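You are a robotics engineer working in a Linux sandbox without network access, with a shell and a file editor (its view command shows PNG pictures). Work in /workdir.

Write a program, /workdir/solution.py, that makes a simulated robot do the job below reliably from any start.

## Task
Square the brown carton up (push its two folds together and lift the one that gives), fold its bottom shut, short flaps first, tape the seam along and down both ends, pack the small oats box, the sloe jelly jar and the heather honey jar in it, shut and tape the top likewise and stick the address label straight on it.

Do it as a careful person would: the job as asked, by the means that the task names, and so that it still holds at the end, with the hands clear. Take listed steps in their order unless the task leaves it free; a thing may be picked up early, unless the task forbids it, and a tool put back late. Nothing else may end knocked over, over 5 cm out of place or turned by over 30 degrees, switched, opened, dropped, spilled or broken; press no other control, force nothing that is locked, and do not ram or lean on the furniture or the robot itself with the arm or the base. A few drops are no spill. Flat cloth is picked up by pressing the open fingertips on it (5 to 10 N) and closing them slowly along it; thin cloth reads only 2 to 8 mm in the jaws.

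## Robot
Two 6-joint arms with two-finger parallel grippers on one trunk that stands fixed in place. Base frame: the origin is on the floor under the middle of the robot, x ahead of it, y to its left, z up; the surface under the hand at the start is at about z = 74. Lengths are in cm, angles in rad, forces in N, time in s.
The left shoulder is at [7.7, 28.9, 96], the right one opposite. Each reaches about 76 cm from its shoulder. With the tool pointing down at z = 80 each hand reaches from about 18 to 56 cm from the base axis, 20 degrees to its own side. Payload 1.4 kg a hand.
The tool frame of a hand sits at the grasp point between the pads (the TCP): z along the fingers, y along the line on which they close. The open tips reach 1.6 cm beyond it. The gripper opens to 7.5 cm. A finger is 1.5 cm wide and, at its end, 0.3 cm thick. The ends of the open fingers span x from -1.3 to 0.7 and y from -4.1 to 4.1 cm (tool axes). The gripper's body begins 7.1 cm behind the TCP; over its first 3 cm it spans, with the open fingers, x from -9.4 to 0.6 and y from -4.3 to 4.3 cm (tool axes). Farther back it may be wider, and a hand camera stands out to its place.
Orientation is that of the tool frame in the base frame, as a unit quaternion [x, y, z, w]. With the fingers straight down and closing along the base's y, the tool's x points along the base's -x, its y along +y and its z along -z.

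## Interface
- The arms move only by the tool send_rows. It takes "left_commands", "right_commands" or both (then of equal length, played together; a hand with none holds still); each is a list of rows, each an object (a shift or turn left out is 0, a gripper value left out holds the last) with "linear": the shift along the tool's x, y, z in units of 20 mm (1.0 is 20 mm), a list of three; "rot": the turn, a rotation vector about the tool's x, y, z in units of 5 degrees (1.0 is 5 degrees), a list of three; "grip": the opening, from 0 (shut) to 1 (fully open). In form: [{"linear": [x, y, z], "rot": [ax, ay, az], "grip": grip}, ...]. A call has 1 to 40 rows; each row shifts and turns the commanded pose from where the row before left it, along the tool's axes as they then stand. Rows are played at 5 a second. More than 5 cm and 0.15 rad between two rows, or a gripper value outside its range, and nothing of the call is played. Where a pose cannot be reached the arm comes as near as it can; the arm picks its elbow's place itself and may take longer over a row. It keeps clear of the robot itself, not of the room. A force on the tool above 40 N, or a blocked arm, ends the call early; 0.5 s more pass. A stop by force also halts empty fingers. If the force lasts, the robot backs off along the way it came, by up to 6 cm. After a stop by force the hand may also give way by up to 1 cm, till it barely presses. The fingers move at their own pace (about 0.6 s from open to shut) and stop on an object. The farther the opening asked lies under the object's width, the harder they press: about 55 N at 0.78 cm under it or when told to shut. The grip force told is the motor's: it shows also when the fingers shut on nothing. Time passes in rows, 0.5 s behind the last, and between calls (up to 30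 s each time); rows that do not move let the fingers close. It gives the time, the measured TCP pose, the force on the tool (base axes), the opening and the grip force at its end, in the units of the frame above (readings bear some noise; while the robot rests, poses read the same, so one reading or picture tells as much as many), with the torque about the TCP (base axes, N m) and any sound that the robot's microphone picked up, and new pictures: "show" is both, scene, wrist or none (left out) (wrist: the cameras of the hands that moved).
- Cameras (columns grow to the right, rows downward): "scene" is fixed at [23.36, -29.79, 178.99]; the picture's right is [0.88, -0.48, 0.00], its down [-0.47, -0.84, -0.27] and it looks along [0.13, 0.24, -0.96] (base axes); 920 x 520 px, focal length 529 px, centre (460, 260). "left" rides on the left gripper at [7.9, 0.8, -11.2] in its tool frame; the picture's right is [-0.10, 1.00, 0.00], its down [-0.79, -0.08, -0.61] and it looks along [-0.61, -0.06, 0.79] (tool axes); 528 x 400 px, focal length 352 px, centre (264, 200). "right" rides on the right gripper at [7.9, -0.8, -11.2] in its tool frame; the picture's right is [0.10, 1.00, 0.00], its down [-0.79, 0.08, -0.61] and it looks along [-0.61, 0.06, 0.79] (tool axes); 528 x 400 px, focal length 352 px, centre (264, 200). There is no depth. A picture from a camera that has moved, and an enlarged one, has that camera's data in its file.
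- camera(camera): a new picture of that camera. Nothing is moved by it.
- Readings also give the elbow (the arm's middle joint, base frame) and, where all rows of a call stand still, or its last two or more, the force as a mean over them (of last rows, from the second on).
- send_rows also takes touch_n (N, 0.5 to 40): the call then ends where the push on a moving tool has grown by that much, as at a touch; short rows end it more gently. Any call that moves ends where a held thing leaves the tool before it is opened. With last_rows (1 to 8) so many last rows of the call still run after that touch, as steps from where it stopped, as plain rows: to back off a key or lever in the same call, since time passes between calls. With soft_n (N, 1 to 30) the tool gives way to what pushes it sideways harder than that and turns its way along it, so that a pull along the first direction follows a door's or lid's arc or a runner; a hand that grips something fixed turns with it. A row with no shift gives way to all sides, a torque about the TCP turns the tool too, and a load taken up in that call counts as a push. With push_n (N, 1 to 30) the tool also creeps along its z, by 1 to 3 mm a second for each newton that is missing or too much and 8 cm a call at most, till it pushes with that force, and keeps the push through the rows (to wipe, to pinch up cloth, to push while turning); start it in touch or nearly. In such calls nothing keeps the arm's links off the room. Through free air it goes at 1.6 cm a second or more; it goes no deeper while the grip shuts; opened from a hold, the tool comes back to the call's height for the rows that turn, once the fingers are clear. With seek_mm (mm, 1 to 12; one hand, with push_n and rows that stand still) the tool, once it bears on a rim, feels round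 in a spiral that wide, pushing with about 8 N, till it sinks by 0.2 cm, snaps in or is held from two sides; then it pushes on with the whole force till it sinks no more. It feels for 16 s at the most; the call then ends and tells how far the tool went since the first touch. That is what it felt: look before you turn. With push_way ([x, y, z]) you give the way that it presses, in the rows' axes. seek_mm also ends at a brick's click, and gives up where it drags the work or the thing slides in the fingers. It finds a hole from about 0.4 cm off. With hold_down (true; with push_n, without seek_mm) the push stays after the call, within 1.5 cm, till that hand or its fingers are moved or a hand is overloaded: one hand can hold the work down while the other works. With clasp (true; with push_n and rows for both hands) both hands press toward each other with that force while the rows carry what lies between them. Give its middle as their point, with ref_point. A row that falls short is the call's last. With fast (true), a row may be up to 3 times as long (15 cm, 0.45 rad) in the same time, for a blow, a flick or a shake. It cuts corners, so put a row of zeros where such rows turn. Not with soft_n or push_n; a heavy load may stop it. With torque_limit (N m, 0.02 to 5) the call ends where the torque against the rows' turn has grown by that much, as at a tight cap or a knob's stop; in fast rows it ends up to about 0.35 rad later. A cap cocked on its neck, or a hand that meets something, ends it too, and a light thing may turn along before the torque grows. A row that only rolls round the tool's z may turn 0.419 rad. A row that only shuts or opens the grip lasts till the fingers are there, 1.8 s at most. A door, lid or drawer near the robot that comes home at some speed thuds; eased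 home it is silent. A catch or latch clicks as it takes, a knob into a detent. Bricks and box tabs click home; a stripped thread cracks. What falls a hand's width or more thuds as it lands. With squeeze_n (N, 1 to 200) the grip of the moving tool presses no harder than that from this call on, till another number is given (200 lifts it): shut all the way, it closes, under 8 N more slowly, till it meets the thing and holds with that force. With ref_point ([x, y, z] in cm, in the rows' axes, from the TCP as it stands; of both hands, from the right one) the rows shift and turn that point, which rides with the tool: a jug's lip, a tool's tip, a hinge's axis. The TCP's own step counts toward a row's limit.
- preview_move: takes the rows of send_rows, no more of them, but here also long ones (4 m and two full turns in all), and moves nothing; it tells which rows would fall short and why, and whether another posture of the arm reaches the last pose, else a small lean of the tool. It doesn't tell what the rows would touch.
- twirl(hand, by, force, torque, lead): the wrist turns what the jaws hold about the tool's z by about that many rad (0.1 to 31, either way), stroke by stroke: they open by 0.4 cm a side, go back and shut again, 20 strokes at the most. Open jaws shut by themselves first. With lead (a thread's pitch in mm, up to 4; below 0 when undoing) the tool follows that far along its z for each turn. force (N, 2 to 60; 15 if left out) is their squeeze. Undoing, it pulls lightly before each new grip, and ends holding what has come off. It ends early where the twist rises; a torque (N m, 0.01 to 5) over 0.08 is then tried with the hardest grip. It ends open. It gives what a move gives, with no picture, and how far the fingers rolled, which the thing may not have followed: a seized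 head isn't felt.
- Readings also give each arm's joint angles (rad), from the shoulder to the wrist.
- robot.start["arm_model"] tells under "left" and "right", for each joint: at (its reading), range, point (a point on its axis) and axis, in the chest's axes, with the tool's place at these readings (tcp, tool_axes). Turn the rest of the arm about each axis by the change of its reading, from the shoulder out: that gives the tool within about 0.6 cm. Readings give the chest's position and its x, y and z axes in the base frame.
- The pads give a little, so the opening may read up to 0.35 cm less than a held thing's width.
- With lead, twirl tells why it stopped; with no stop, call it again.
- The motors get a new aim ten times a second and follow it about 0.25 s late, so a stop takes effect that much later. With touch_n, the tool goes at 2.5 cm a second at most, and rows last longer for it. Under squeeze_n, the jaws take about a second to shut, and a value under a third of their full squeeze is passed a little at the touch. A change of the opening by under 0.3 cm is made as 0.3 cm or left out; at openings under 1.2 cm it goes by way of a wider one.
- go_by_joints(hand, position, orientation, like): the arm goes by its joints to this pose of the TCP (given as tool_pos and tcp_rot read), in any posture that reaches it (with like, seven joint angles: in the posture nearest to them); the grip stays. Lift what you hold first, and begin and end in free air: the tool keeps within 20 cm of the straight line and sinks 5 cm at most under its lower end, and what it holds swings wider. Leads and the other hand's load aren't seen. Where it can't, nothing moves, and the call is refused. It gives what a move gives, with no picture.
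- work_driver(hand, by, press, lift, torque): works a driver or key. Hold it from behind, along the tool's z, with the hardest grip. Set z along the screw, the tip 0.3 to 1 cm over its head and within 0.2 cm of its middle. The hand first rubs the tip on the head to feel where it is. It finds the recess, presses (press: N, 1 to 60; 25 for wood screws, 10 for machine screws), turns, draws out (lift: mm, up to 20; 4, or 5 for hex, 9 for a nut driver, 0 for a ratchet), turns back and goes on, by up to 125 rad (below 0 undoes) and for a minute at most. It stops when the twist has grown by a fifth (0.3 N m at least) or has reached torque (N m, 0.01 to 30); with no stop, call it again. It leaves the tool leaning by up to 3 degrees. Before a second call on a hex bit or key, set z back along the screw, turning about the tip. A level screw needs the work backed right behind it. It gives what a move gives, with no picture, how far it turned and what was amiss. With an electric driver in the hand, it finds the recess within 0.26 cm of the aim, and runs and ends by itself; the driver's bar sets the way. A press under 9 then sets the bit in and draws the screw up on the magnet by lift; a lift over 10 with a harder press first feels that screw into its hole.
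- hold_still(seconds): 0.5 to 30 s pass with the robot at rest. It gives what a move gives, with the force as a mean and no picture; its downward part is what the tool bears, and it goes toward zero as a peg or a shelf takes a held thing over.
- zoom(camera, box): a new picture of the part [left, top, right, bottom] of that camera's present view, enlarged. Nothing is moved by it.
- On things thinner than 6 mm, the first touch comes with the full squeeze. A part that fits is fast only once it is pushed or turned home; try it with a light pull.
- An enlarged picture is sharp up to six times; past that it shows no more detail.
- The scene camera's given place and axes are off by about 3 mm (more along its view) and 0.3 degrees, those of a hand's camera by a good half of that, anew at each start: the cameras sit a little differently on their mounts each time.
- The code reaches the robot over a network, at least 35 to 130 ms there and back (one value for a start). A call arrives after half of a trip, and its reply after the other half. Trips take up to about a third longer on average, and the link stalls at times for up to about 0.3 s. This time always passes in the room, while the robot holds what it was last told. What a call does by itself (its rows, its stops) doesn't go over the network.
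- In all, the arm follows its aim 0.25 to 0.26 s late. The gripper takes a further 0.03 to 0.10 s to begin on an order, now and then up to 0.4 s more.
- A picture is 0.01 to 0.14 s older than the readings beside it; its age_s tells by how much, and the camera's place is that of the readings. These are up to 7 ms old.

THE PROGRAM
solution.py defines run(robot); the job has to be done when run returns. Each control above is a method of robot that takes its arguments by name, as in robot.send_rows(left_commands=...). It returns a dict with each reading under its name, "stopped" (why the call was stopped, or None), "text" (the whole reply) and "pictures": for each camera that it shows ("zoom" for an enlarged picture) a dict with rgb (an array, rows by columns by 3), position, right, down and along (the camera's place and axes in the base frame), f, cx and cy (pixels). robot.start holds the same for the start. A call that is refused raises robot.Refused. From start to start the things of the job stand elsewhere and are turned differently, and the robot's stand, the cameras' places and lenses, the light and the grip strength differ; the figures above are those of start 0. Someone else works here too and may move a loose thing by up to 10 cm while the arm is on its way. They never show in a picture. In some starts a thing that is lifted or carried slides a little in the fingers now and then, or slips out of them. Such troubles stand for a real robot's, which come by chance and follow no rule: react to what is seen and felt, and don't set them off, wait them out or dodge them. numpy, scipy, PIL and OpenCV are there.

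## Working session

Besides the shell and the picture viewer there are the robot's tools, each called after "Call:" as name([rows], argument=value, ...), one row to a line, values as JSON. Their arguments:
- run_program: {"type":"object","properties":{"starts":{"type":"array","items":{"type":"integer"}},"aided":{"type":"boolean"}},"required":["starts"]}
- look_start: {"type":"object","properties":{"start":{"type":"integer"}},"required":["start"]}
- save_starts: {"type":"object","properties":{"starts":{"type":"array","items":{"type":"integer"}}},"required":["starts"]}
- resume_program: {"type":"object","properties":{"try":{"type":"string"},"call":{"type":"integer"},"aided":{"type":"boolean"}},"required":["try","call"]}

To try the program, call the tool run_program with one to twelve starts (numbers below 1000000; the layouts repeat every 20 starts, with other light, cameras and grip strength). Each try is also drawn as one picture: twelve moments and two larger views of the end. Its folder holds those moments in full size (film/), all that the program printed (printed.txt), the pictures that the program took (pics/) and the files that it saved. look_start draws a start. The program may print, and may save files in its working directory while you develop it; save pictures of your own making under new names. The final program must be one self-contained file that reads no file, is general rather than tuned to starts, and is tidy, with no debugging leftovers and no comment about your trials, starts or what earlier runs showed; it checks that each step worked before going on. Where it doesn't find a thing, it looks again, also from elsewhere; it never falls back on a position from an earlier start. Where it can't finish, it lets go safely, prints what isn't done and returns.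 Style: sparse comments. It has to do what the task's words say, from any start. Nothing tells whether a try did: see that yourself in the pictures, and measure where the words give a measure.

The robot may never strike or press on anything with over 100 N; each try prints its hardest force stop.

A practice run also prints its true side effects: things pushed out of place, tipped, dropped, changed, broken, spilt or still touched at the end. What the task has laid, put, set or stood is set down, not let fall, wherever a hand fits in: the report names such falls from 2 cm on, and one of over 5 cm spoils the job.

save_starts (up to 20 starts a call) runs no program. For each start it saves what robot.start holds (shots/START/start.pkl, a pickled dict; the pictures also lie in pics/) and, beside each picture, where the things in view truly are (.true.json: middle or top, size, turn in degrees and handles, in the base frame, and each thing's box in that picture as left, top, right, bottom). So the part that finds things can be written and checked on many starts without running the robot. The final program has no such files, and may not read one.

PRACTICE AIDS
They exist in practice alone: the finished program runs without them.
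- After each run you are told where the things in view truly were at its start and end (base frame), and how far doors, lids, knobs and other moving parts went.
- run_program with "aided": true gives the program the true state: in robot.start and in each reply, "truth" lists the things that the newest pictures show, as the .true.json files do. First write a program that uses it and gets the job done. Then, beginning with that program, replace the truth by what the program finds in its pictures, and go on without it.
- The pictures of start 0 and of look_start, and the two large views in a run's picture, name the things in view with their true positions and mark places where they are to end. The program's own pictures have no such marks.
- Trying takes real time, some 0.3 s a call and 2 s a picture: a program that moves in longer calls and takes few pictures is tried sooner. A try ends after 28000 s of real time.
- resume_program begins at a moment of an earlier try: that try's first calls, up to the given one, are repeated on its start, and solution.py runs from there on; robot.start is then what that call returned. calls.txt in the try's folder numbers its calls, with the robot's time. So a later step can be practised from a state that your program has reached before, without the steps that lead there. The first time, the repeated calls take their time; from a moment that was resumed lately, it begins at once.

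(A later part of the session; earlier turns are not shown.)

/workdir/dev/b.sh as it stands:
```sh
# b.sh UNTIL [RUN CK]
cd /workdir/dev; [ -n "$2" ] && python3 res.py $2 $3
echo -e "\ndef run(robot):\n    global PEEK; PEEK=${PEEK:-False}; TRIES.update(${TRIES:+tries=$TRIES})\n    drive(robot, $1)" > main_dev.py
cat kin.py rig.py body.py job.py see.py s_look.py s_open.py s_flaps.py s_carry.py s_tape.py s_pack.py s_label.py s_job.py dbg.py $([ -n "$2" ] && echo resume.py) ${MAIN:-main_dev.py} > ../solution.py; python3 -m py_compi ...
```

```bash
cd /workdir/dev && ./b.sh 20 && cat kin.py rig.py body.py job.py
```

```text
built
import itertools
import math
import numpy as np
import cv2
from scipy.ndimage import correlate1d, map_coordinates
from scipy.optimize import least_squares
from scipy.spatial.transform import Rotation

TABLE = 74.0
X, Y, Z = np.eye(3)
rad, deg = math.radians, math.degrees


def vec(*a):
    return np.array(a, float)


def unit(v):
    v = np.asarray(v, float)
    return v / np.linalg.norm(v)


def wrap(a, period=2 * math.pi):
    return (a + period / 2) % period - period / 2


def turn(axis, angle):
    return Rotation.from_rotvec(unit(axis) * angle).as_matrix()


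def rotvec(R):
    return Rotation.from_matrix(R).as_rotvec()


def pose(p=(0, 0, 0), R=np.eye(3)):
    T = np.eye(4)
    T[:3, :3], T[:3, 3] = R, p
    return T


def inv(T):
    return pose(-T[:3, :3].T @ T[:3, 3], T[:3, :3].T)


def apply(T, p):
    return np.asarray(p, float) @ T[:3, :3].T + T[:3, 3]


def axes(z, x=None, y=None):
    """Tool orientation with the fingers along z and its x (or y) as near as can be to the given one."""
    z = unit(z)
    x = unit(np.cross(y, z)) if x is None else unit(np.asarray(x, float) - z * np.dot(x, z))
    return np.column_stack([x, np.cross(z, x), z])


def blend(A, B, s):
    R = A[:3, :3] @ Rotation.from_rotvec(s * rotvec(A[:3, :3].T @ B[:3, :3])).as_matrix()
    return pose(A[:3, 3] + s * (B[:3, 3] - A[:3, 3]), R)


def gap(A, B):
    return np.linalg.norm(A[:3, 3] - B[:3, 3]), np.linalg.norm(rotvec(A[:3, :3].T @ B[:3, :3]))


# ---------------------------------------------------------------- arm kinematics

UPPER, FORE, BEND, LINK, HAND, OFFSET = 26.4, 25.22, 0.2402, 7.39, 16.68, 4.4
LOW = vec(-2.58, -1.535, 0.035, -1.535, 0.035, -2.059)
HIGH = vec(3.02, 2.059, 3.054, 1.535, 3.106, 2.059)
TIP = vec(-0.2, 0, 1.6)
SIDE = {"left": 1.0, "right": -1.0}
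AS_READ = np.zeros(9)
SKEW = dict.fromkeys(SIDE, AS_READ)  # how far each arm's six joints and its foot lie off their readings


def chain(hand, q, skew=None):
    """Tool pose and the places of shoulder, elbow, wrist and wrist motor for joint readings q."""
    s, skew = SIDE[hand], SKEW[hand] if skew is None else skew
    q = q + skew[:6]
    out = vec(math.cos(q[0]), -s * math.sin(q[0]), 0)
    side = np.cross(Z, out)
    lean = lambda a: math.sin(a) * out + math.cos(a) * Z
    shoulder = vec(6, 30 * s, 96) + skew[6:] + 2 * out
    elbow = shoulder + UPPER * lean(q[1])
    wrist = elbow + FORE * lean(q[1] + q[2] - BEND)
    d = lean(q[1] + q[2] + q[3])
    joint = wrist + LINK * d
    x0 = np.cross(side, d)
    z = math.sin(q[4]) * d - s * math.cos(q[4]) * side
    x = math.cos(q[5]) * x0 - s * math.sin(q[5]) * np.cross(z, x0)
    return pose(joint + HAND * z + OFFSET * x, np.column_stack([x, np.cross(z, x), z])), (shoulder, elbow, wrist, joint - 4.8 * x0)


def solve(hand, T, skew=None):
    """Joint readings for a tool pose and the least room to any limit (below 0: out of reach)."""
    s, skew = SIDE[hand], SKEW[hand] if skew is None else skew
    x, z = T[:3, 0], T[:3, 2]
    joint = T[:3, 3] - OFFSET * x - HAND * z - vec(6, 30 * s, 96) - skew[6:]
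    a = math.atan2(joint[1], joint[0])
    out = vec(math.cos(a), math.sin(a), 0)
    side = vec(-out[1], out[0], 0)
    pitch = wrap(math.atan2(z @ out, z[2]) - 2.4) + 2.4
    d = math.sin(pitch) * out + math.cos(pitch) * Z
    r, h = joint @ out - 2 - LINK * math.sin(pitch), joint[2] - LINK * math.cos(pitch)
    reach = math.hypot(r, h)
    inner = math.acos(max(-1, min(1, (reach ** 2 - UPPER ** 2 - FORE ** 2) / (2 * UPPER * FORE))))
    q1 = wrap(math.atan2(r, h) - 1) + 1 - math.atan2(FORE * math.sin(inner), UPPER + FORE * math.cos(inner))
    x0 = np.cross(side, d)
    q = vec(-s * a, q1, inner + BEND, pitch - q1 - inner - BEND, math.atan2(z @ d, -s * (z @ side)),
            math.atan2(-s * (x @ np.cross(z, x0)), x @ x0)) - skew[:6]
    room = min((q - LOW).min(), (HIGH - q).min(), (UPPER + FORE - 0.5 - reach) / 10)
    return q, room


def as_read(hand, T):
    return chain(hand, solve(hand, T)[0], AS_READ)[0]


def as_true(hand, T):
    return chain(hand, solve(hand, T, AS_READ)[0])[0]


def ease(hand, T, at=TIP, spare=0.06):
    """The pose nearest to T that the arm can take, with the tool's point `at` left in place."""
    q, room = solve(hand, T)
    if room >= spare:
        return T
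    low, high = LOW + spare, HIGH - spare
    low[2] = 0.62

    def miss(q):
        A = chain(hand, q)[0]
        return np.r_[apply(A, at) - apply(T, at), 0.5 * rotvec(A[:3, :3].T @ T[:3, :3])]
    return chain(hand, least_squares(miss, np.clip(q, low + 1e-3, high - 1e-3), bounds=(low, high)).x)[0]


# ---------------------------------------------------------------- motion

DOWN = axes(-Z, x=-X)
OPENING = 7.5


class Failed(Exception):
    """The job can't be finished."""


class Amiss(Exception):
    """A step went wrong and may be tried anew."""


class Rig:
    """Keeps both arms' commanded poses and turns waypoints into rows."""

    def __init__(self, robot):
        self.robot, self.last = robot, robot.start
        SKEW.update(dict.fromkeys(SIDE, AS_READ))
        self.aim = {h: self.at(h) for h in SIDE}

    def reading(self, hand):
        return pose(self.last[hand + "_tool_pos"], Rotation.from_quat(self.last[hand + "_tcp_rot"]).as_matrix())

    def at(self, hand):
        return as_true(hand, self.reading(hand))

    def force(self, hand):  #D
        return vec(*self.last[hand + "_contact_force"])  #D

    def miss(self, hand, goal):
        """The way from the fingertips to where they would be in this pose."""
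        return apply(goal, TIP) - apply(self.at(hand), TIP)

    def width(self, hand):
        return self.last[hand + "_width"]

    def play(self, paths, grips=None, **options):
        """Plays one pose a row for each hand. Tells whether all were within reach."""
        n = max(len(p) for p in paths.values())
        paths = {h: [self.aim[h]] + [ease(h, T, spare=0.015) for T in list(p) + [p[-1]] * (n - len(p))] for h, p in paths.items()}
        paths = {h: [as_read(h, T) for T in p] for h, p in paths.items()}
        parts = [max(math.ceil(max(np.divide(gap(p[i], p[i + 1]), (4.95, 0.149))) + 1e-9) for p in paths.values()) for i in range(n)]
        source = [i for i, m in enumerate(parts) for _ in range(m)]
        paths = {h: p[:1] + [blend(p[i], p[i + 1], (k + 1) / m) for i, m in enumerate(parts) for k in range(m)] for h, p in paths.items()}
        n = len(source)
        for first in range(0, n, 40):
            call = {}
            for h, path in paths.items():
                rows = []
                for i in range(first, min(first + 40, n)):
                    step = inv(path[i]) @ path[i + 1]
                    row = {"linear": (step[:3, 3] / 2).tolist(), "rot": (rotvec(step[:3, :3]) / rad(5)).tolist()}
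                    if grips and grips.get(h) is not None:
                        g = grips[h][min(source[i], len(grips[h]) - 1)] if np.ndim(grips[h]) else grips[h]
                        row["grip"] = float(np.clip(g / OPENING, 0, 1))
                    rows.append(row)
                call[h + "_commands"] = rows
            self.last = self.robot.send_rows(**call, **options)
            stop = self.last["stopped"] or ("out of reach" if "out of reach" in self.last["text"] else None)
            for h, path in paths.items():
                part = path[first:first + 41]
                self.aim[h] = as_true(h, self.nearest(h, part) if stop else part[-1])
            if "commanded pose is now the measured one" in self.last["text"]:
                self.aim = {h: self.at(h) for h in SIDE}
            if stop: print('   ! stop', self.last['time'], str(stop)[:110], [l[:150] for l in self.last['text'].split('\n') if 'reach' in l or 'leant' in l][:1])  #D
            if 'heard' in self.last['text']: print('   ~', [l for l in self.last['text'].split('\n') if 'heard' in l])  #D
            if self.last["stopped"]:
                raise Amiss(self.last["stopped"])
            if stop:
                return False
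        return True

    def nearest(self, hand, path):
        here = self.reading(hand)
        fine = [blend(a, b, s) for a, b in zip(path, path[1:]) for s in np.linspace(0, 1, 11)]
        return min(fine, key=lambda T: gap(T, here)[0] + 5 * gap(T, here)[1])

    def move(self, left=None, right=None, speed=15.0, spin=0.6, grips=None, rest=0, **options):
        """Straight moves through waypoints; with both hands, their legs are played together."""
        ways = {h: [w] if np.ndim(w) == 2 else list(w) for h, w in (("left", left), ("right", right)) if w is not None}
        legs = max(len(w) for w in ways.values())
        paths, at = {h: [] for h in ways}, dict(self.aim)
        for k in range(legs):
            to = {h: w[min(k, len(w) - 1)] for h, w in ways.items()}
            n = max(max(gap(at[h], to[h])[0] / min(speed / 5, 4.9), gap(at[h], to[h])[1] / min(spin / 5, 0.147)) for h in ways)
            n = max(1, math.ceil(n - 1e-6))
            for h in ways:
                paths[h] += [blend(at[h], to[h], (i + 1) / n) for i in range(n)]
            at.update(to)
        for h in paths:
            paths[h] += [paths[h][-1]] * rest
        return self.play(paths, grips, **options)

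    def go(self, hand, way, grip=None, **options):
        return self.move(**{hand: way}, grips={hand: grip}, **options)

    def by_joints(self, hand, way, speed):
        """Rows that follow the joints' straight way through the waypoints."""
        qs = [np.clip(solve(hand, T)[0], LOW, HIGH) for T in way]
        fine = [blend(way[0], chain(hand, qs[0])[0], s) for s in np.linspace(0, 1, 21)]
        fine += [chain(hand, a + (b - a) * s)[0] for a, b in zip(qs, qs[1:]) for s in np.linspace(0, 1, 101)]
        path, at = [], way[0]
        for T, after in zip(fine, fine[1:]):
            d, a = gap(at, after)
            if d > speed / 5 or a > 0.14:
                path.append(T)
                at = T
        return path + [fine[-1]]

    def jaws(self, hand, opening, **options):
        return self.play({hand: [self.aim[hand]] * 2}, {hand: opening}, **options)

    def shift(self, hand, by, **options):
        return self.go(hand, pose(by) @ self.aim[hand], **options)

    def settle(self, hand, goal, tries=2, within=0.2):
        """Takes up the lag of the soft joints."""
        for _ in range(tries):
            here = self.at(hand)
            d, a = gap(here, goal)
            if d < within and a < 0.02:
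                break
            aim = self.aim[hand]
            self.go(hand, pose(aim[:3, 3] + goal[:3, 3] - here[:3, 3], goal[:3, :3] @ here[:3, :3].T @ aim[:3, :3]))

    def picture(self, camera, box=None):
        if box is None:
            return self.robot.camera(camera=camera)["pictures"][camera]
        return self.robot.zoom(camera=camera, box=[int(round(b)) for b in box])["pictures"]["zoom"]


def project(pic, p):
    d = np.asarray(p, float) - pic["position"]
    depth = d @ pic["along"]
    return np.stack([pic["cx"] + pic["f"] * (d @ pic["right"]) / depth, pic["cy"] + pic["f"] * (d @ pic["down"]) / depth], -1)


def ray(pic, uv):
    uv = np.asarray(uv, float)
    return (pic["along"] + (uv[..., :1] - pic["cx"]) / pic["f"] * pic["right"] + (uv[..., 1:] - pic["cy"]) / pic["f"] * pic["down"])


def on_level(pic, uv, z):
    d = ray(pic, uv)
    return pic["position"] + d * (z - pic["position"][2]) / d[..., 2:]


def mount(hand):
    s = SIDE[hand]
    return vec(7.9, 0.8 * s, -11.2), axes(vec(-0.61, -0.06 * s, 0.79), x=vec(-0.10 * s, 1, 0))


STIFF = vec(80, 80, 80, 10, 10, 10)
YIELD = 8.2  # an arm that lies much farther off its aim counts as blocked


def tip(p, R, at=TIP):
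    """Tool pose that has its point `at` on p."""
    return pose(np.asarray(p, float) - R @ at, R)


def pushing(hand, T, *loads):
    """The aim that brings the soft arm to T while it exerts these (force, tool point) loads."""
    q = solve(hand, T)[0]
    here, near = chain(hand, q)[0], [chain(hand, q + 1e-4 * d)[0] for d in np.eye(6)]
    torque = np.zeros(6)
    for load in loads:
        force, at = load if isinstance(load, tuple) else (load, TIP)
        torque += [(apply(N, at) - apply(here, at)) @ force / 1e-2 for N in near]
    bent = lambda share: chain(hand, np.clip(q + share * torque / STIFF, LOW + 0.02, HIGH - 0.02))[0]
    return bent(YIELD / max(YIELD, gap(here, bent(1))[0]))


# ---------------------------------------------------------------- room to move

FINGER = vec((-0.3, 0.15, 1.2, 0.4), (-0.3, 0.3, 0.0, 0.6), (-1.8, 0.3, -0.4, 0.6), (-0.2, 0.6, -1.8, 0.8), (-2.2, 0.6, -2.2, 0.8),
             (-4.2, 0.7, -2.4, 0.8), (-0.6, 1.2, -4.0, 1.2), (-3.4, 1.2, -4.4, 1.2), (-6.2, 1.2, -4.2, 1.2),
             (-0.9, 1.6, -6.0, 1.6), (-4.4, 1.6, -6.0, 1.6), (-7.9, 1.6, -6.0, 1.6))
PALM = vec(*[(x, y, -7.9, 1.3) for x in (-8.4, -4.4, -0.4) for y in (-3.3, 0, 3.3)],
           *[(-4.4, 0, z, 3.0) for z in (-10.5, -13.5, -16.7)], (1.5, 0, -12.5, 1.5), (5, 0, -13, 1.5), (8.6, 0, -12.1, 2.2))
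TIPS, LINKS = 10, 15


def balls(hand, T, opening=0.0, load=(), joints=None):
    """Rows of centre and radius: the fingertips first, then the hand, what it holds, and the arm."""
    one = FINGER + vec(0, opening / 2, 0, 0)
    local = np.vstack([np.stack([one, one * vec(1, -1, 1, 1)], 1).reshape(-1, 4), PALM, np.reshape(load, (-1, 4))])
    shoulder, elbow, wrist, motor = joints or chain(hand, solve(hand, T)[0])[1]
    arm = np.vstack([motor, (wrist + apply(T, (-OFFSET, 0, -HAND))) / 2, np.linspace(wrist, elbow, 6), np.linspace(elbow, shoulder, 7)])
    return np.column_stack([np.vstack([apply(T, local[:, :3]), arm]), np.r_[local[:, 3], [3.6] * 8, [4.1] * 6, 5.5]])


def block(T, size, rounding=0.0):
    return inv(T), np.asarray(size, float) / 2 - rounding, rounding


def clearance(cloud, blocks):
    least = 99.0
    for back, half, rounding in blocks:
        d = np.abs(apply(back, cloud[:, :3])) - half
        least = min(least, (np.linalg.norm(np.maximum(d, 0), axis=1) + np.minimum(d.max(1), 0) - cloud[:, 3]).min() - rounding)
    return least


def apart(one, other):
    return (np.linalg.norm(one[:, None, :3] - other[:, :3], axis=2) - one[:, None, 3] - other[:, 3]).min()


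def between(one, other):
    """Room between the two arms, whose links the robot keeps farther apart than its hands."""
    return apart(*(cloud + np.outer(cloud[:, 3] > 3.5, (0, 0, 0, 0.9)) for cloud in (one, other))) - 1.0


BODY = pose((-4, 0, 55.4)), vec(40, 80, 60)
STAND, MAST = block(pose((-4, 0, 56.5)), (41.6, 87.2, 60)), block(pose((-3, 0, 120)), (22, 26, 80))


def margin(hand, T, blocks=(), opening=0.0, load=(), worked=(), other=None):
    """Least room in cm to the joints' ends, the robot, the table and the blocks; the fingertips may touch `worked`."""
    q, room = solve(hand, T)
    if room < -0.02:
        return 30 * room
    joints = chain(hand, q)[1]
    cloud = balls(hand, T, opening, load, joints)
    return min(30 * room, clearance(cloud[:-7], [STAND, MAST, *blocks]), apart(cloud[:-12], cloud[-7:]),
               1.0 + (cloud[TIPS:, 2] - cloud[TIPS:, 3]).min() - TABLE, 1.0 + clearance(cloud[TIPS:], worked),
               99 if other is None else between(cloud, other))


# ---------------------------------------------------------------- the carton

LONG, SHORT, BOARD, FLAP = 11.0, 7.5, 0.35, 7.5
HINGE = {"front": 5.08, "back": 5.08, "left": 4.62, "right": 4.62}


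class Carton:
    """Its frame has x along the front wall, y from there inward and z toward the end that is worked on."""

    def __init__(self, T, angle=math.pi / 2, flaps=None, lower=None):
        self.T, self.angle = T, angle
        self.flaps = dict(flaps or dict.fromkeys(HINGE, 0.0))
        self.lower = dict(lower or dict.fromkeys(HINGE, 0.0))
        self.a, self.b, self.u, self.o = T[:3].T

    def but(self, T=None, angle=None, **flaps):
        return Carton(self.T if T is None else T, self.angle if angle is None else angle, {**self.flaps, **flaps}, self.lower)

    def wall(self, name):
        """Middle of the wall's inner face, the way along it, its inward normal and half its length."""
        s = self.a * math.cos(self.angle) + self.b * math.sin(self.angle)
        m = np.cross(s, self.u)
        return {"front": (self.o - SHORT * s, self.a, self.b, LONG), "back": (self.o + SHORT * s, self.a, -self.b, LONG),
                "left": (self.o - LONG * self.a, s, m, SHORT), "right": (self.o + LONG * self.a, s, -m, SHORT)}[name]

    def panels(self):
        """Frame (x along, y toward the free edge, z outward) and size of each wall and flap."""
        found = {}
        for name, h in HINGE.items():
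            middle, along, inward, half = self.wall(name)
            parts = {name: (middle, self.u, -inward, 2 * h)}
            for key, up, f in ((name + " flap", self.u, self.flaps[name]), (name + " lower", -self.u, self.lower[name])):
                way = up * math.cos(f) + inward * math.sin(f)
                parts[key] = middle + h * up + FLAP / 2 * way, way, up * math.sin(f) - inward * math.cos(f), FLAP
            for key, (p, way, out, width) in parts.items():
                found[key] = pose(p + BOARD / 2 * out, np.column_stack([along, way, out])), vec(2 * half, width, BOARD)
        return found

    def blocks(self, *skip):
        return [block(*panel) for name, panel in self.panels().items() if name not in skip]

    def cloud(self):
        grid = vec(*[(x, y, 0) for x in np.linspace(-0.5, 0.5, 6) for y in (-0.5, 0, 0.5)])
        points = np.vstack([apply(T, grid * size) for T, size in self.panels().values()])
        return np.column_stack([points, np.full(len(points), 0.2)])


def level(way):
    way = unit(np.asarray(way) * [1, 1, 0])
    return way, np.cross(Z, way)


def heading(angle):
    return vec(math.cos(angle), math.sin(angle), 0)


def azimuth(way):
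    return math.atan2(way[1], way[0])


def lying(front, yaw, angle):
    """The carton on its front wall, whose middle is over this spot, with its bottom toward the robot."""
    a, n = level(heading(yaw))
    o = vec(front[0], front[1], TABLE + BOARD) + SHORT * (a * math.cos(angle) + Z * math.sin(angle))
    return Carton(pose(o, np.column_stack([a, Z, -n])), angle)


def standing(spot, yaw, height, angle=math.pi / 2):
    return Carton(pose((spot[0], spot[1], TABLE + height), turn(Z, yaw)), angle)


# ---------------------------------------------------------------- getting about

OTHER = {"left": "right", "right": "left"}


def joint_path(hand, way, step=3.0):
    qs = [np.clip(solve(hand, T)[0], LOW, HIGH) for T in way]
    path = [chain(hand, qs[0])[0]]
    for a, b in zip(qs, qs[1:]):
        n = max(1, math.ceil(np.abs(b - a) @ (30, 30, 22, 14, 10, 7) / step))
        path += [chain(hand, a + (b - a) * (i + 1) / n)[0] for i in range(n)]
    return path


def backed(T, by, up=0.0):
    return pose(T[:3, 3] - by * T[:3, 2] + up * Z, T[:3, :3])


def pick(hand, variants, blocks, enough=2.0, **how):
    """Of (cost, poses, ...) variants, the one with the best of room and cost, after its room."""
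    best = -99.0, -99.0, variants[0]
    for variant in sorted(variants, key=lambda v: v[0]):
        room = enough
        for T in variant[1]:
            if room - variant[0] <= best[0]:
                break
            room = min(room, margin(hand, T, blocks, **how))
        if room - variant[0] > best[0]:
            best = room - variant[0], room, variant
    return best[1:]


class Mover(Rig):
    """Finds ways for the hands round what stands on the table."""

    def __init__(self, robot):
        super().__init__(robot)
        self.things, self.carton, self.held = {}, None, dict.fromkeys(SIDE)
        self.load, self.weight = {h: () for h in SIDE}, {h: () for h in SIDE}

    def around(self, *skip):
        return [b for name, parts in self.things.items() if name not in skip for b in parts]

    def cloud(self, hand, T=None):
        return balls(hand, self.at(hand) if T is None else T, self.width(hand), self.load[hand])

    def bearing(self, hand, T, *loads):
        return pushing(hand, T, *self.weight[hand], *loads) if self.weight[hand] or loads else T

    def route(self, hand, goal, opening, other):
        start, blocks = self.at(hand), self.around() + (self.carton.blocks() if self.carton else [])
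        room = lambda T: margin(hand, T, blocks, opening, self.load[hand], other=other)
        ends = room(start), room(goal)

        def lack(way, worst):
            most = -9.0
            for T in joint_path(hand, [start] + way)[1:-1]:
                far = [gap(T, E)[0] + 6 * gap(T, E)[1] for E in (start, goal)]
                most = max(most, min(2.0, *(e - 0.3 + 0.25 * d for e, d in zip(ends, far))) - room(T))
                if most >= worst:
                    break
            return most

        def ways():
            yield [goal]
            off = lambda T, back, up: ease(hand, backed(T, back, up), spare=0.1)
            steps = (3, 3), (0, 6), (7, 0), (6, 8), (0, 14), (8, 18)
            for one, two in sorted(((p, q) for p in steps for q in steps), key=lambda pq: sum(pq[0] + pq[1])):
                yield [off(start, *one), off(goal, *two), goal]
            luck = np.random.default_rng(0)
            for _ in range(120):
                q = (solve(hand, start)[0] + solve(hand, goal)[0]) / 2 + luck.normal(0, 0.4, 6) - vec(0.1, 0.3, 0, 0, 0, 0)
                one, two = (steps[i] for i in luck.integers(0, 4, 2))
                yield [off(start, *one), chain(hand, np.clip(q, LOW + 0.15, HIGH - 0.15))[0], off(goal, *two), goal]
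        best = 99.0, None
        for way in ways():
            short = lack(way, best[0])
            if short < best[0]:
                best = short, way
            if short <= 0:
                break
        return best

    def travel(self, left=None, right=None, grips=None, speed=24.0, tries=2, **options):
        """Takes one hand or both through free air."""
        goals = {h: T for h, T in (("left", left), ("right", right)) if T is not None}
        grips = grips or {}
        wide = {h: max(self.width(h), grips.get(h) or 0) for h in goals}
        plans = []
        for order in [list(goals), list(goals)[::-1]][:len(goals)]:
            at, plan = {h: self.at(h) for h in SIDE}, {}
            for h in order:
                plan[h] = self.route(h, goals[h], wide[h], self.cloud(OTHER[h], at[OTHER[h]]))
                at[h] = goals[h]
            plans.append((max(short for short, _ in plan.values()), {h: way for h, (_, way) in plan.items()}))
            if plans[-1][0] <= 0:
                break
        short, ways = min(plans, key=lambda p: p[0])
        if short > 0: print('   ! tight way', round(short,1), *[(h,min((why(h,T,self.around()+(self.carton.blocks() if self.carton else []),wide[h],self.load[h],other=self.cloud(OTHER[h])) for T in joint_path(h,[self.at(h)]+w)),key=lambda t:float(t.split(':')[1]))) for h,w in ways.items()])  #D
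        paths = {h: self.by_joints(h, [self.at(h)] + way, speed) for h, way in ways.items()}
        together = len(paths) == 2 and all(
            between(*(self.cloud(h, p[min(i, len(p) - 1)]) for h, p in paths.items())) > 1.5 for i in range(max(map(len, paths.values()))))
        for part in [paths] if together else [{h: p} for h, p in paths.items()]:
            if not self.play({h: [self.bearing(h, T) for T in p] for h, p in part.items()}, grips, **options):
                if tries == 1:
                    raise Amiss("a way was out of reach")
                return self.travel(left, right, grips, speed, tries - 1, **options)

    def rise(self, by=6.0, hands=SIDE):
        self.move(**{h: self.bearing(h, ease(h, backed(self.at(h), 0, by))) for h in hands}, speed=10)
```

```bash
cd /workdir/dev && cat see.py s_look.py
```

```text
# ---------------------------------------------------------------- seeing

def ramp(value, low, high):
    return np.clip((value - low) / (high - low), 0, 1)


def pixels(pic, step=1):
    v, u = np.mgrid[0:pic["rgb"].shape[0]:step, 0:pic["rgb"].shape[1]:step]
    return np.stack([u, v], -1) + 0.5


def table_top(pic):
    """Log colours of the pixels where the table must be."""
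    uv = pixels(pic, 3)
    x, y, _ = np.moveaxis(on_level(pic, uv, TABLE), -1, 0)
    log = np.log(cv2.blur(pic["rgb"].astype(np.float32), (5, 5))[::3, ::3] + 1)
    return log[(x > 30) & (x < 78) & (y > -70) & (y < 35) & (ray(pic, uv)[..., 2] < 0) & (log[..., 1] > 4.1) & (log[..., 1] < 5.3)]


def table_colour(pics):
    log = np.vstack([table_top(pic) for pic in pics])
    warm = log[:, 0] - log[:, 2]
    return np.median(log[warm < np.percentile(warm, 20) + 0.1], 0)


def corners(frame, size):
    return apply(frame, vec(*itertools.product((-0.5, 0.5), repeat=3)) * size)


class View:
    """A picture with its colours measured against the table's, and how far each pixel sees before the robot hides it."""

    def __init__(self, pic, grey, hiding):
        self.pic, self.eye = pic, pic["position"]
        top = table_top(pic) - grey
        plain = top[np.ptp(top, axis=1) < 0.1, 1]
        grey = grey + (np.median(plain) if len(plain) > 1500 else 0)
        log = np.log(cv2.GaussianBlur(pic["rgb"].astype(np.float32), (0, 0), 0.8) / np.exp(grey).astype(np.float32) + 0.05)
        light, red, yellow = log[..., 1], log[..., 0] - log[..., 1], log[..., 1] - log[..., 2]
        self.light, self.warm, self.brown = light, red + yellow, ramp(red + yellow, 0.12, 0.55)
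        self.scarlet = ramp(red - 0.6 * yellow, 0.3, 0.7)
        self.gold = ramp(yellow - 1.5 * red, 0.05, 0.3) * ramp(light, -0.1, 0.15) * ramp(yellow, 0.15, 0.35)
        self.white = ramp(light, 0.2, 0.45) * ramp(red + yellow, 0.4, 0.2)
        self.packet = np.maximum(self.white, ramp(-red - yellow, 0.35, 0.7))
        self.rim = np.maximum(self.white, self.brown)
        self.cover = np.full(light.shape, 999, np.float32)
        depths = (hiding[:, :3] - self.eye) @ pic["along"]
        for (*centre, r), depth in sorted(zip(hiding.tolist(), depths), key=lambda ball: -ball[1]):
            if depth > r + 1:
                wide = pic["f"] * r * np.linalg.norm(centre - self.eye) / depth ** 2
                cv2.circle(self.cover, project(pic, centre).astype(int).tolist(), int(wide + 1), float(depth - r), -1)

    def hide(self, parts, grow=1.0, ahead=3):
        for frame, size in parts:
            points = corners(frame, size + 2 * grow)
            depth = ((points - self.eye) @ self.pic["along"]).min()
            if depth > 2:
                mask = cv2.fillConvexPoly(np.zeros(self.cover.shape, np.uint8), cv2.convexHull(project(self.pic, points).astype(np.int32)), 1)
                self.cover[(mask > 0) & (self.cover > depth - ahead)] = depth - ahead

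    def read(self, layer, uv):
        return map_coordinates(getattr(self, layer), [uv[..., 1] - 0.5, uv[..., 0] - 0.5], order=1, mode="nearest")

    def clear(self, uv, depth, border=3):
        """Whether these pixels are in the picture and show what lies at that depth."""
        within = np.clip(uv, border, vec(*self.cover.shape[::-1]) - border)
        return (within == uv).all(-1) & (depth > 4) & (self.cover[within[..., 1].astype(int), within[..., 0].astype(int)] > depth)

    def cast(self, uv, frames, sizes):
        """Depth of the first box behind each pixel, and which it is (-1: none)."""
        d = ray(self.pic, uv) @ frames[:, :3, :3] + 1e-9
        o = np.einsum("nj,njk->nk", self.eye - frames[:, :3, 3], frames[:, :3, :3])[:, None]
        middle, half = -o / d, sizes[:, None] / 2 / np.abs(d)
        near, far = (middle - half).max(-1), (middle + half).min(-1)
        depth = np.where((near < far) & (near > 0), near, np.inf)
        return depth.min(0), np.where(np.isfinite(depth.min(0)), depth.argmin(0), -1)

    def outline(self, frames, sizes):
        """Places on the boxes' common outline: box, place on it, pixel, outward normal and pixels to a cm."""
        box, local, way = [], [], []
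        for i, size in enumerate(sizes):
            for k in np.flatnonzero(size > 1):
                for signs in itertools.product((-0.5, 0.5), repeat=2):
                    for s in (np.arange(n := int(size[k] / 1.2)) + 0.5) / n - 0.5:
                        box.append(i), local.append((*signs[:k], s, *signs[k:]) * size), way.append(frames[i, :3, k])
        box, local = np.array(box), np.array(local)
        p = placed(frames[box], local)
        depth = np.maximum((p - self.eye) @ self.pic["along"], 1)
        uv, scale = project(self.pic, p), self.pic["f"] / depth
        normal = (project(self.pic, p + 0.1 * np.array(way)) - uv) @ vec((0, 1), (-1, 0))
        length = np.linalg.norm(normal, axis=1)
        normal /= length[:, None] + 1e-9
        empty = lambda cm, keep: self.cast((uv + cm * scale[:, None] * normal)[keep], frames, sizes)[1] < 0
        keep = np.flatnonzero((length > 0.03 * scale) & self.clear(uv, depth))
        one, other = empty(0.03, keep), empty(-0.03, keep)
        normal[keep[other]] *= -1
        keep = keep[one != other]
        keep = keep[empty(0.6, keep)]
        keep = keep[~empty(-0.5, keep)]
        return box[keep], local[keep], uv[keep], normal[keep], scale[keep]

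    def steps(self, layer, uv, normal, scale, reach):
        """How far out, in cm, the layer steps down best, and by how much."""
        cm = np.linspace(-reach - 0.5, reach + 0.5, 61)
        along = uv[:, None] + (scale[:, None] * cm)[..., None] * normal[:, None]
        n = max(2, round(0.45 / (cm[1] - cm[0])))
        taper = np.arange(n, 0, -1) / (n * (n + 1) / 2)
        fall = correlate1d(self.read(layer, along), np.r_[taper[::-1], 0, -taper], axis=1, mode="nearest")
        best = (fall - 0.3 * (cm / (reach + 0.5)) ** 2).argmax(1).clip(1, 59)
        a, b, c = (fall[np.arange(len(uv)), best + k] for k in (-1, 0, 1))
        return cm[best] + (cm[1] - cm[0]) * np.clip((c - a) / (2 * np.maximum(2 * b - a - c, 1e-3)), -1, 1), b


def placed(frames, local):
    return np.einsum("nij,nj->ni", frames[:, :3, :3], local) + frames[:, :3, 3]


def boxes(parts):
    return tuple(np.array(column) for column in zip(*parts))


def fit(views, shape, start, spread, layer, reaches=(3, 2, 1.2, 0.7, 0.4), expected=None, warp=None):
    """Moves the boxes that shape(x) gives onto the outlines in the views; warp(x, view) is what a view has amiss.
    Gives x, how uncertain it is and the share of the outline that was met."""
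    x, expected, prior = np.array(start, float), start if expected is None else expected, np.diag(1 / np.square(spread))
    for reach in reaches:
        xs = np.vstack([x, x + 1e-3 * np.eye(len(x))])
        shapes = [boxes(shape(one)) for one in xs]
        J, miss, strength = [], [], []
        for view in views:
            frames, *nudged = [warp(one, view) @ F if warp else F for one, (F, _) in zip(xs, shapes)]
            box, local, uv, normal, scale = view.outline(frames, shapes[0][1])
            off, fall = view.steps(layer, uv, normal, scale, reach)
            J.append(np.column_stack([((project(view.pic, placed(F[box], local)) - uv) * normal).sum(1) / scale / 1e-3 for F in nudged]))
            miss.append(off), strength.append(ramp(fall, 0.15, 0.5))
        J, miss, strength = np.vstack(J), np.concatenate(miss), np.concatenate(strength)
        step = np.zeros(len(x))
        for width in reach * vec(1, 0.6, 0.4, 0.3):
            weight = strength / (1 + ((miss - J @ step) / width) ** 2) ** 2 / (0.25 + reach / 3) ** 2
            doubt = np.linalg.inv(J.T @ (weight[:, None] * J) + prior)
            step = doubt @ (J.T @ (weight * miss) + prior @ (expected - x))
        x += step
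    return x, np.sqrt(np.diag(doubt)), (strength * (np.abs(miss - J @ step) < 0.25)).sum() / (len(miss) + 3)


def chart(views, layer, xs, ys, z):
    """The layer as seen from above at this height, and where it is known."""
    points = np.stack([*np.meshgrid(xs, ys, indexing="ij"), np.full((len(xs), len(ys)), z)], -1)
    total, weight = np.zeros((2, len(xs), len(ys)))
    for view in views:
        uv, depth = np.nan_to_num(project(view.pic, points)), (points - view.eye) @ view.pic["along"]
        trust = view.clear(uv, depth) * np.minimum(view.pic["f"] / np.maximum(depth, 1), 10) * (view.eye[2] - z) / np.linalg.norm(points - view.eye, axis=-1)
        total, weight = total + trust * view.read(layer, uv), weight + trust
    return (total / (weight + 1e-6)).astype(np.float32), (weight > 0).astype(np.float32)


def footprint(parts, yaw, cell, n):
    mask = np.zeros((2 * n + 1,) * 2, np.uint8)
    for part in parts:
        drawn = (corners(*part) @ turn(Z, yaw).T)[:, 1::-1] / cell + n
        cv2.fillConvexPoly(mask, cv2.convexHull(np.round(16 * drawn).astype(np.int32)), 1, shift=4)
    return mask


def search(views, layer, parts, area, yaws, blind=()):
    """By how much the level parts stand out from what is round them (but for `blind`), at their best places and turns."""
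    points = np.vstack([corners(*part) for part in parts])
    radius = np.linalg.norm(points[:, :2], axis=1).max()
    cell, ring = (0.5, 1.5) if radius < 18 else (1.0, 2.0)
    n = int((radius + ring) / cell) + 1
    xs, ys = (np.arange(low - n * cell, high + n * cell, cell) for low, high in area)
    seen, known = chart(views, layer, xs, ys, TABLE + points[:, 2].mean())
    mean = lambda mask, least: np.divide(*(np.maximum(cv2.filter2D(a, -1, mask / mask.sum()), b) for a, b in ((seen, 0), (known, least))))
    scores = []
    for yaw in np.radians(yaws):
        inside = footprint(parts, yaw, cell, n)
        away = cv2.distanceTransform(1 - inside, cv2.DIST_L2, 3) * cell
        scores.append((mean(inside, 0.7) - mean((away > cell) & (away <= cell + ring) & (footprint(blind, yaw, cell, n) == 0), 0.3))[n:-n, n:-n])
    score, turns = np.max(scores, 0), np.argmax(scores, 0)
    for _ in range(3):
        i, j = np.unravel_index(score.argmax(), score.shape)
        yield score[i, j], vec(xs[n + i], ys[n + j], rad(yaws[turns[i, j]]))
        score[max(0, i - n // 2):i + n // 2, max(0, j - n // 2):j + n // 2] = -1


def disc(centre, across, height):
    return [(pose(centre, turn(Z, rad(a))), vec(across, 0.27 * across, height)) for a in range(0, 180, 30)]


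def on_table(x):
    return pose((x[0], x[1], TABLE), turn(Z, x[2]))


def lay(x, parts):
    return [(on_table(x) @ frame, size) for frame, size in parts]


def slab(centre, size):
    return [(pose(centre), vec(*size))]


def table_edge(views, axis, outward):
    """Where the table's pale rim begins along these places on an axis, or None."""
    spans = [np.arange(36, 70, 1.0), np.arange(-65, 30, 1.0)]
    spans[axis] = outward
    seen, known = (np.moveaxis(a, axis, 0) for a in chart(views, "rim", *spans, TABLE))
    both = known[4:] * known[:-4]
    share = ((seen[4:] - seen[:-4]).clip(0) * both).sum(1) / np.maximum(both.sum(1), 15)
    return spans[axis][4 + np.argmax(share > 0.3)] if share.max() > 0.3 else None


# The layer that shows a thing, its parts in that layer, the turns to try, and the room that it takes.
SHEET = pose(R=turn(Y, rad(20))) @ pose((0, 0, 14.1))
HANDLE = slab((0.6, 0.2, 2.9), (12.4, 2.4, 2.4))
JAR = slab((0, 0, 3.1), (5.2, 5.2, 6.2))
LOOKS = {
    "leaflet": ("white", slab((3, 0, 0), (6, 42, 0.1)), range(-40, 41, 5), [(SHEET @ pose(X), vec(2, 42, 28.2))]),
    "label": ("white", slab((0, 0, 7.5), (11.4, 7.6, 0.02)), range(-90, 90, 6),
              slab((2.6, 0, 3.7), (11.8, 12, 7.4)) + slab((0, 0, 7.5), (11.4, 7.6, 0.2))),
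    "gun": ("scarlet", HANDLE + disc((13, 2.8, 5.5), 7.4, 0.1), range(0, 360, 6),
            HANDLE + disc((13, 2.8, 2.9), 10.7, 5.8) + slab((20, -2, 2.9), (9, 6, 5.8))),
    "flat": ("brown", slab((7.5, 0, 0.45), (37.2, 25.0, 0.9)), range(-150, -29, 4), []),
    "sloe": ("scarlet", disc((0, 0, 5.7), 4.6, 1.0), [0], JAR),
    "honey": ("gold", disc((0, 0, 5.7), 4.6, 1.0), [0], JAR),
    "oats": ("packet", slab((0, 0, 1.8), (9, 5, 3.6)), range(0, 180, 10), slab((0, 0, 1.8), (9, 5, 3.6))),
}
EVERYWHERE = (16, 84), (-82, 42)


def spot(views, name, area=EVERYWHERE):
    """Place and turn of a thing on the table, or None."""
    layer, parts, yaws, _ = LOOKS[name]
    outline, blind = ([(SHEET, vec(0.1, 42, 28.2))], slab((14, 0, 0), (20, 60, 1))) if name == "leaflet" else (parts, ())
    best = 0.1, None
    for score, x in search(views, layer, parts, area, yaws, blind):
        if score > max(0.35, best[0]):
            x, doubt, share = fit(views, lambda x: lay(x, outline), x, (2, 2, 0.2 if len(yaws) > 1 else 1e-3), layer, (2, 1.2, 0.7, 0.4))
            if score * share > best[0] and (doubt < (0.5, 0.5, 0.06)).all():
                best = score * share, x
    spot.last = best[0]  #D
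    return best[1]


# ---------------------------------------------------------------- looking about

UNSEEN = [block(pose((55, -20, TABLE)), (80, 150, 20)), block(pose((75, -20, TABLE)), (50, 150, 56))]
HOME = vec(0.56, 0.3, 1.5, 1.31, 1.56, 0.56)
SKEW_SPREAD = np.r_[np.radians([0.7, 1, 1.3, 2, 1.2, 4]), 0.6, 0.6, 0.5]


def carried(pic, T):
    return {**pic, "position": apply(T, pic["position"]), **{key: T[:3, :3] @ pic[key] for key in ("right", "down", "along")}}


def skewed(hand, p):
    """Joint offsets p[:6], with the foot moved so that the tool at home is off by p[6:]."""
    moved = chain(hand, HOME, np.r_[p[:6], 0, 0, 0])[0] - chain(hand, HOME, AS_READ)[0]
    return np.r_[p[:6], p[6:] - moved[:3, 3]]


def vantages(hand, target, distances, slopes):
    """Poses, with their joint readings, that have the target in the free part of the hand's picture."""
    eye, camera = mount(hand)
    for slope, around, roll in itertools.product(np.radians(slopes), *[np.radians(np.arange(0, 360, 30))] * 2):
        back = heading(around) * math.cos(slope) + Z * math.sin(slope)
        R = axes(-back, x=heading(roll)) @ turn(X, -0.27) @ camera.T
        for distance in distances:
            T = tip(target + distance * back, R, eye)
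            q, room = solve(hand, T)
            if room > 0.12 and q[0] > -1.0:
                yield T, q


def hidden(eye, points, cloud):
    """The share of the points that the balls hide from this eye."""
    rays, centres = points - eye, cloud[:, :3] - eye
    along = rays @ centres.T / np.linalg.norm(rays, axis=1)[:, None]
    return ((centres ** 2).sum(1) - along ** 2 < (cloud[:, 3] + 1.5) ** 2).any(1).mean()


def varied(carton, x):
    rise = SHORT * (math.sin(x[3]) - math.sin(carton.angle)) * carton.b[2]
    return Carton(pose(carton.o + vec(x[0], x[1], rise), turn(Z, x[2]) @ carton.T[:3, :3]), x[3], zip(HINGE, x[4:]), carton.lower)


def track(views, guess, loose=2.0, shear=0.03, bend=0.15):
    """The carton as the views show it, the share of its outline that was met and its doubt in cm."""
    start = vec(0, 0, 0, guess.angle, *guess.flaps.values())
    x, doubt, share = fit(views, lambda x: varied(guess, x).panels().values(), start, [loose, loose, loose / 15, shear] + [bend] * 4, "brown",
                          (1.5 * loose, loose, 1.2, 0.7, 0.4))
    return varied(guess, x), share, max(doubt[:4] * (1, 1, 11, 7))


def hunt(views, guess, count=4):
    """The places and turns on the table at which the most of this carton would be brown in the views."""
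    points = np.unique((guess.cloud()[:, :3] - guess.o).round(), axis=0)[::2]
    places, found = guess.o + vec(*itertools.product(*[np.arange(-24, 25, 2)] * 2, [0])), []
    for k in np.radians(np.arange(-84, 91, 12)):
        p, score = places[:, None] + points @ turn(Z, k).T, 0
        for view in views:
            uv = np.nan_to_num(project(view.pic, p))
            score += (view.clear(uv, (p - view.eye) @ view.pic["along"]) * (view.read("brown", uv) - 0.6)).mean(1)
        found.append((score.max(), guess.but(pose(places[score.argmax()], turn(Z, k) @ guess.T[:3, :3]))))
    return [carton for _, carton in sorted(found, key=lambda f: -f[0])[:count]]


class Seer(Mover):
    def __init__(self, robot):
        super().__init__(robot)
        self.grey, self.places, self.rim, self.slack = {}, {}, [], 0.03
        self.scene = robot.start["pictures"]["scene"]

    def view(self, camera, box=None, pic=None):
        pic = pic or self.picture(camera, box)
        if camera not in self.grey:
            self.grey[camera] = table_colour([pic, self.robot.start["pictures"][camera]])
        grown = lambda cloud, by: cloud + vec(0, 0, 0, by)
        hiding = np.vstack([grown(self.cloud(h)[:2 * len(FINGER)], 0.35) if h == camera else grown(self.cloud(h), 1.3) for h in SIDE])
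        if camera in SIDE:
            pic = carried(pic, self.at(camera) @ inv(self.reading(camera)))
        view = View(pic, self.grey[camera], hiding)
        view.hide([BODY])
        view.hide(self.rim, 0, 99)
        view.hand = camera if camera in SIDE else None
        if view.hand:
            view.tool, view.q = self.at(camera), solve(camera, self.at(camera))[0]
            view.cover[300:] = 0
        return view

    def views_of(self, target, span, hands=SIDE):
        """An enlarged scene picture round the target, and one of each hand that has it before its camera."""
        views, size = [], vec(*self.scene["rgb"].shape[1::-1])
        middle = project(self.scene, target)
        half = size / size[1] * min(size[1], self.scene["f"] * span / ((target - self.scene["position"]) @ self.scene["along"])) / 2
        if (np.abs(middle - size / 2) < size / 2 + 10).all():
            middle = np.clip(middle, half, size - half)
            views.append(self.view("scene", [*(middle - half), *(middle + half)]))
        for hand in hands:
            eye, camera = mount(hand)
            x, y, z = camera.T @ (apply(inv(self.at(hand)), target) - eye)
            if 8 < z < 60 and abs(x) < 0.75 * z + span / 8 and abs(y + 0.15 * z) < 0.42 * z + span / 8:
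                views.append(self.view(hand))
        return views

    def vantage(self, hand, target, distances, price, other, slopes=(85, 70, 55, 42)):
        blocks = self.around() + (self.carton.blocks() if self.carton else [])
        variants = [(0.2 * price(T, q), [T]) for T, q in vantages(hand, target, distances, slopes)]
        return pick(hand, variants, blocks, enough=3.0, opening=self.width(hand), load=self.load[hand], other=other + vec(0, 0, 0, 3))[1][1][0] if variants else self.at(hand)

    def watch(self, targets, distances, shown, hands=SIDE):
        """Takes the hands to where each sees its target and hides little of the `shown` points from the scene camera."""
        at = {h: self.at(h) for h in SIDE}
        for h in hands:
            here = solve(h, at[h])[0]
            price = lambda T, q: 4 * hidden(self.scene["position"], shown, balls(h, T)) + 0.25 * np.linalg.norm(q - here) - SIDE[h] * (T[1, 3] - targets[h][1]) / 60
            at[h] = self.vantage(h, targets[h], distances, price, self.cloud(OTHER[h], at[OTHER[h]]))
        self.travel(**{h: at[h] for h in hands})

    def park(self, *hands):
        """Takes idle hands out of the way, to where they watch the carton."""
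        carton, at = self.carton, {h: self.at(h) for h in SIDE}
        shown, work = carton.cloud()[::3, :3], vec((*carton.o[:2], TABLE + 20, 17))
        for h in hands or SIDE:
            here = solve(h, at[h])[0]
            price = lambda T, q: (5 * hidden(self.scene["position"], shown, balls(h, T)) + 0.2 * np.linalg.norm(q - here) + 0.4 * abs(q[4] - 1.57)
                                  + max(0, 26 - SIDE[h] * (T[1, 3] - carton.o[1])) / 8)
            at[h] = self.vantage(h, carton.o, (36, 44, 52), price, np.vstack([self.cloud(OTHER[h], at[OTHER[h]]), work]), (62, 48, 35, 24))
        self.travel(**{h: at[h] for h in hands or SIDE})

    def glance(self, *guesses, loose=2.0, **spreads):
        """The likeliest of these guesses at the carton, as seen from where the hands are; None if that is unclear."""
        guesses = guesses or [self.carton]
        self.views = self.views_of(guesses[0].o, 50)
        spreads = {"shear": self.slack, **spreads}
        found = [track(self.views, guess, loose, **spreads) for guess in guesses] if self.views else [(None, 0, 9)]
        carton, share, doubt = max(found, key=lambda f: f[1])
        self.report(carton, [f[1] for f in found], doubt)  #D
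        return carton if share > 0.4 and doubt < 0.3 else None

    def look(self, *guesses, hands=SIDE, **spreads):
        """Finds the carton again, if need be from elsewhere and far from where it should be."""
        guesses = guesses or [self.carton]
        found = self.glance(*guesses, **spreads)
        self.carton = found or guesses[0]
        if not found and hands:
            self.park(*hands)
            found = self.glance(*guesses, **spreads)
        if not found:
            views = [self.view(camera) for camera in ("scene", *SIDE)]
            starts = [start for guess in guesses for start in hunt(views, guess)]
            carton, share, doubt = max((track(views, start, 3.0, **spreads) for start in starts), key=lambda f: f[1])
            print('   wide search', share, doubt)  #D
            found = self.glance(carton, **spreads) or (carton if share > 0.35 else None)
        if not found:
            raise Amiss("the carton is not where or as it should be")
        self.carton = found
        return found

    def approach(self, left=None, right=None, **how):
        """Travels to the carton, and makes sure that it still lies as it did."""
        self.travel(left, right, **how)
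        before = self.carton
        seen = self.glance(loose=1.0, bend=0.05)
        if not seen and self.views and track(self.views, before, 0.3)[1] < 0.2:
            raise Amiss("the carton has been moved")
        if seen:
            self.carton = before.but(seen.T, seen.angle)
            if np.abs(self.carton.cloud() - before.cloud()).max() > 2.2:
                raise Amiss("the carton has been moved")

    def find(self, name, hand, near=None):
        """Looks for a thing where it was, and then everywhere. The hand's own camera has the last word."""
        layer, parts = LOOKS[name][:2]
        near = self.places[name] if near is None else near
        target = vec(*near[:2], TABLE + 4)
        for k in range(4):
            if k:
                self.watch({hand: target}, (20 + 8 * k,), target[None], [hand])
            views = self.views_of(target, 40, [hand]) if k < 2 else [self.view(camera) for camera in ("scene", *SIDE)]
            for view in views:
                view.hide([part for other, x in self.places.items() if other != name for part in lay(x, LOOKS[other][3])], 0)
                view.hide([part for part in self.carton.panels().values() if part[0][2, 3] > TABLE + 3], 0)
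            x = spot(views, name, [(c - 14, c + 14) for c in near[:2]] if k < 2 else EVERYWHERE) if views else None
            if x is not None:
                for own in [v for v in views if v.hand == hand and k == 0 and name != "label"]:
                    finer, doubt, share = fit([own], lambda x: lay(x, parts), x, (1, 1, 0.1), layer, (1.2, 0.7, 0.4))
                    x = finer if share > 0.4 else x
                self.report_thing(name, x, k)  #D
                return self.note(name, x)
        raise Failed(f"the {name} was not found again")

    def note(self, name, x):
        self.places[name] = x
        self.things[name] = [block(frame, size, 2.4 if LOOKS[name][3] is JAR else 0) for frame, size in lay(x, LOOKS[name][3])]

    def calibrate(self, views, flat):
        """Looks at the flat carton from many postures, to learn how far the arms lie off their readings."""
        target, used = apply(on_table(flat), 7.5 * X), {h: [] for h in SIDE}
        for _ in range(5):
            at = {h: self.at(h) for h in SIDE}
            for h in SIDE:
                price = lambda T, q: 0.3 * np.linalg.norm(q - HOME) - min((np.linalg.norm((q - p) * (1.5, 1.5, 1.5, 1, 1, 0.6)) for p in used[h]), default=0)
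                at[h] = self.vantage(h, target, (28, 36, 44), price, self.cloud(OTHER[h], at[OTHER[h]]))
                used[h].append(solve(h, at[h])[0])
            self.travel(**at)
            views += [self.view(h) for h in SIDE]
        self.watch({h: target for h in SIDE}, (40, 48), np.array([frame[:3, 3] for frame, _ in lying(flat, flat[2], 0).panels().values()]))
        views += self.views_of(target, 55)
        skew = lambda x, h: skewed(h, x[3:12] if h == "left" else x[12:])
        warp = lambda x, v: v.tool @ inv(chain(v.hand, v.q, skew(x, v.hand))[0]) if v.hand else np.eye(4)
        x, doubt, share = fit(views, lambda x: lay(x, LOOKS["flat"][1]), np.r_[flat, np.zeros(18)], np.r_[1, 1, 0.1, SKEW_SPREAD, SKEW_SPREAD],
                              "brown", (6, 4, 3, 2, 1.2, 0.7, 0.4), warp=warp)
        print('   calibrated', share, np.degrees(x[3:9]).round(1), x[9:12], np.degrees(x[12:18]).round(1), x[18:])  #D
        for view in views:
            view.pic = carried(view.pic, inv(warp(x, view)))
            view.eye = view.pic["position"]
        aims = {h: as_read(h, self.aim[h]) for h in SIDE}
        SKEW.update({h: skew(x, h) for h in SIDE})
        self.aim = {h: as_true(h, aims[h]) for h in SIDE}
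        return x[:3]

    def survey(self):
        self.things["unseen"] = UNSEEN
        table = vec(*itertools.product(range(25, 70, 8), range(-65, 30, 8), [TABLE]))
        rounds = [{"left": vec(x, left, TABLE), "right": vec(x, right, TABLE)} for x, left, right in ((42, 15, -60), (58, 5, -35), (30, 20, -55), (55, 25, -65))]
        views, flat = [], None
        for targets in rounds:
            self.watch(targets, (40, 48), table)
            views += [self.view(camera) for camera in ("scene", *SIDE)]
            flat = spot([v for v in views if not v.hand], "flat")
            if flat is not None:
                break
        else:
            raise Failed("the flat carton was not found")
        flat = self.calibrate(views, flat)
        self.carton, fresh = lying(flat, flat[2], rad(2)), views
        for targets in rounds[1:] + [None]:
            for view in fresh:
                view.hide(lay(flat, LOOKS["flat"][1]) + [part for name, x in self.places.items() for part in lay(x, LOOKS[name][3])], 0.3)
            for name in ("leaflet", "label", "gun", *GOODS):
                x = None if name in self.places else spot(views, name, ((45, 90), (-70, 30)) if name == "leaflet" else EVERYWHERE)
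                if x is not None:
                    self.note(name, x)
                    for view in views:
                        view.hide(lay(x, LOOKS[name][3]), 0.3)
            missing = [name for name in ("leaflet", "label", "gun", *GOODS) if name not in self.places]
            if not missing or not targets:
                break
            self.watch(targets, (32, 40), table)
            fresh = [self.view(camera) for camera in ("scene", *SIDE)]
            views = views + fresh
        if set(missing) - {"leaflet"}:
            raise Failed("not found: " + ", ".join(missing))
        self.things["unseen"] = UNSEEN[1:] if missing else []
        near, left = table_edge(views, 0, np.arange(44, 11, -0.5)), table_edge(views, 1, np.arange(22, 60, 0.5))
        self.edge = near - 1.5 if near else 16.0
        self.rim = [(pose((self.edge + 0.7, y, TABLE - 2)), vec(3, 10, 4)) for y in range(-65, 40, 10)] if near else []
        self.end = left or max(self.places[name][1] for name in GOODS) + 3
```

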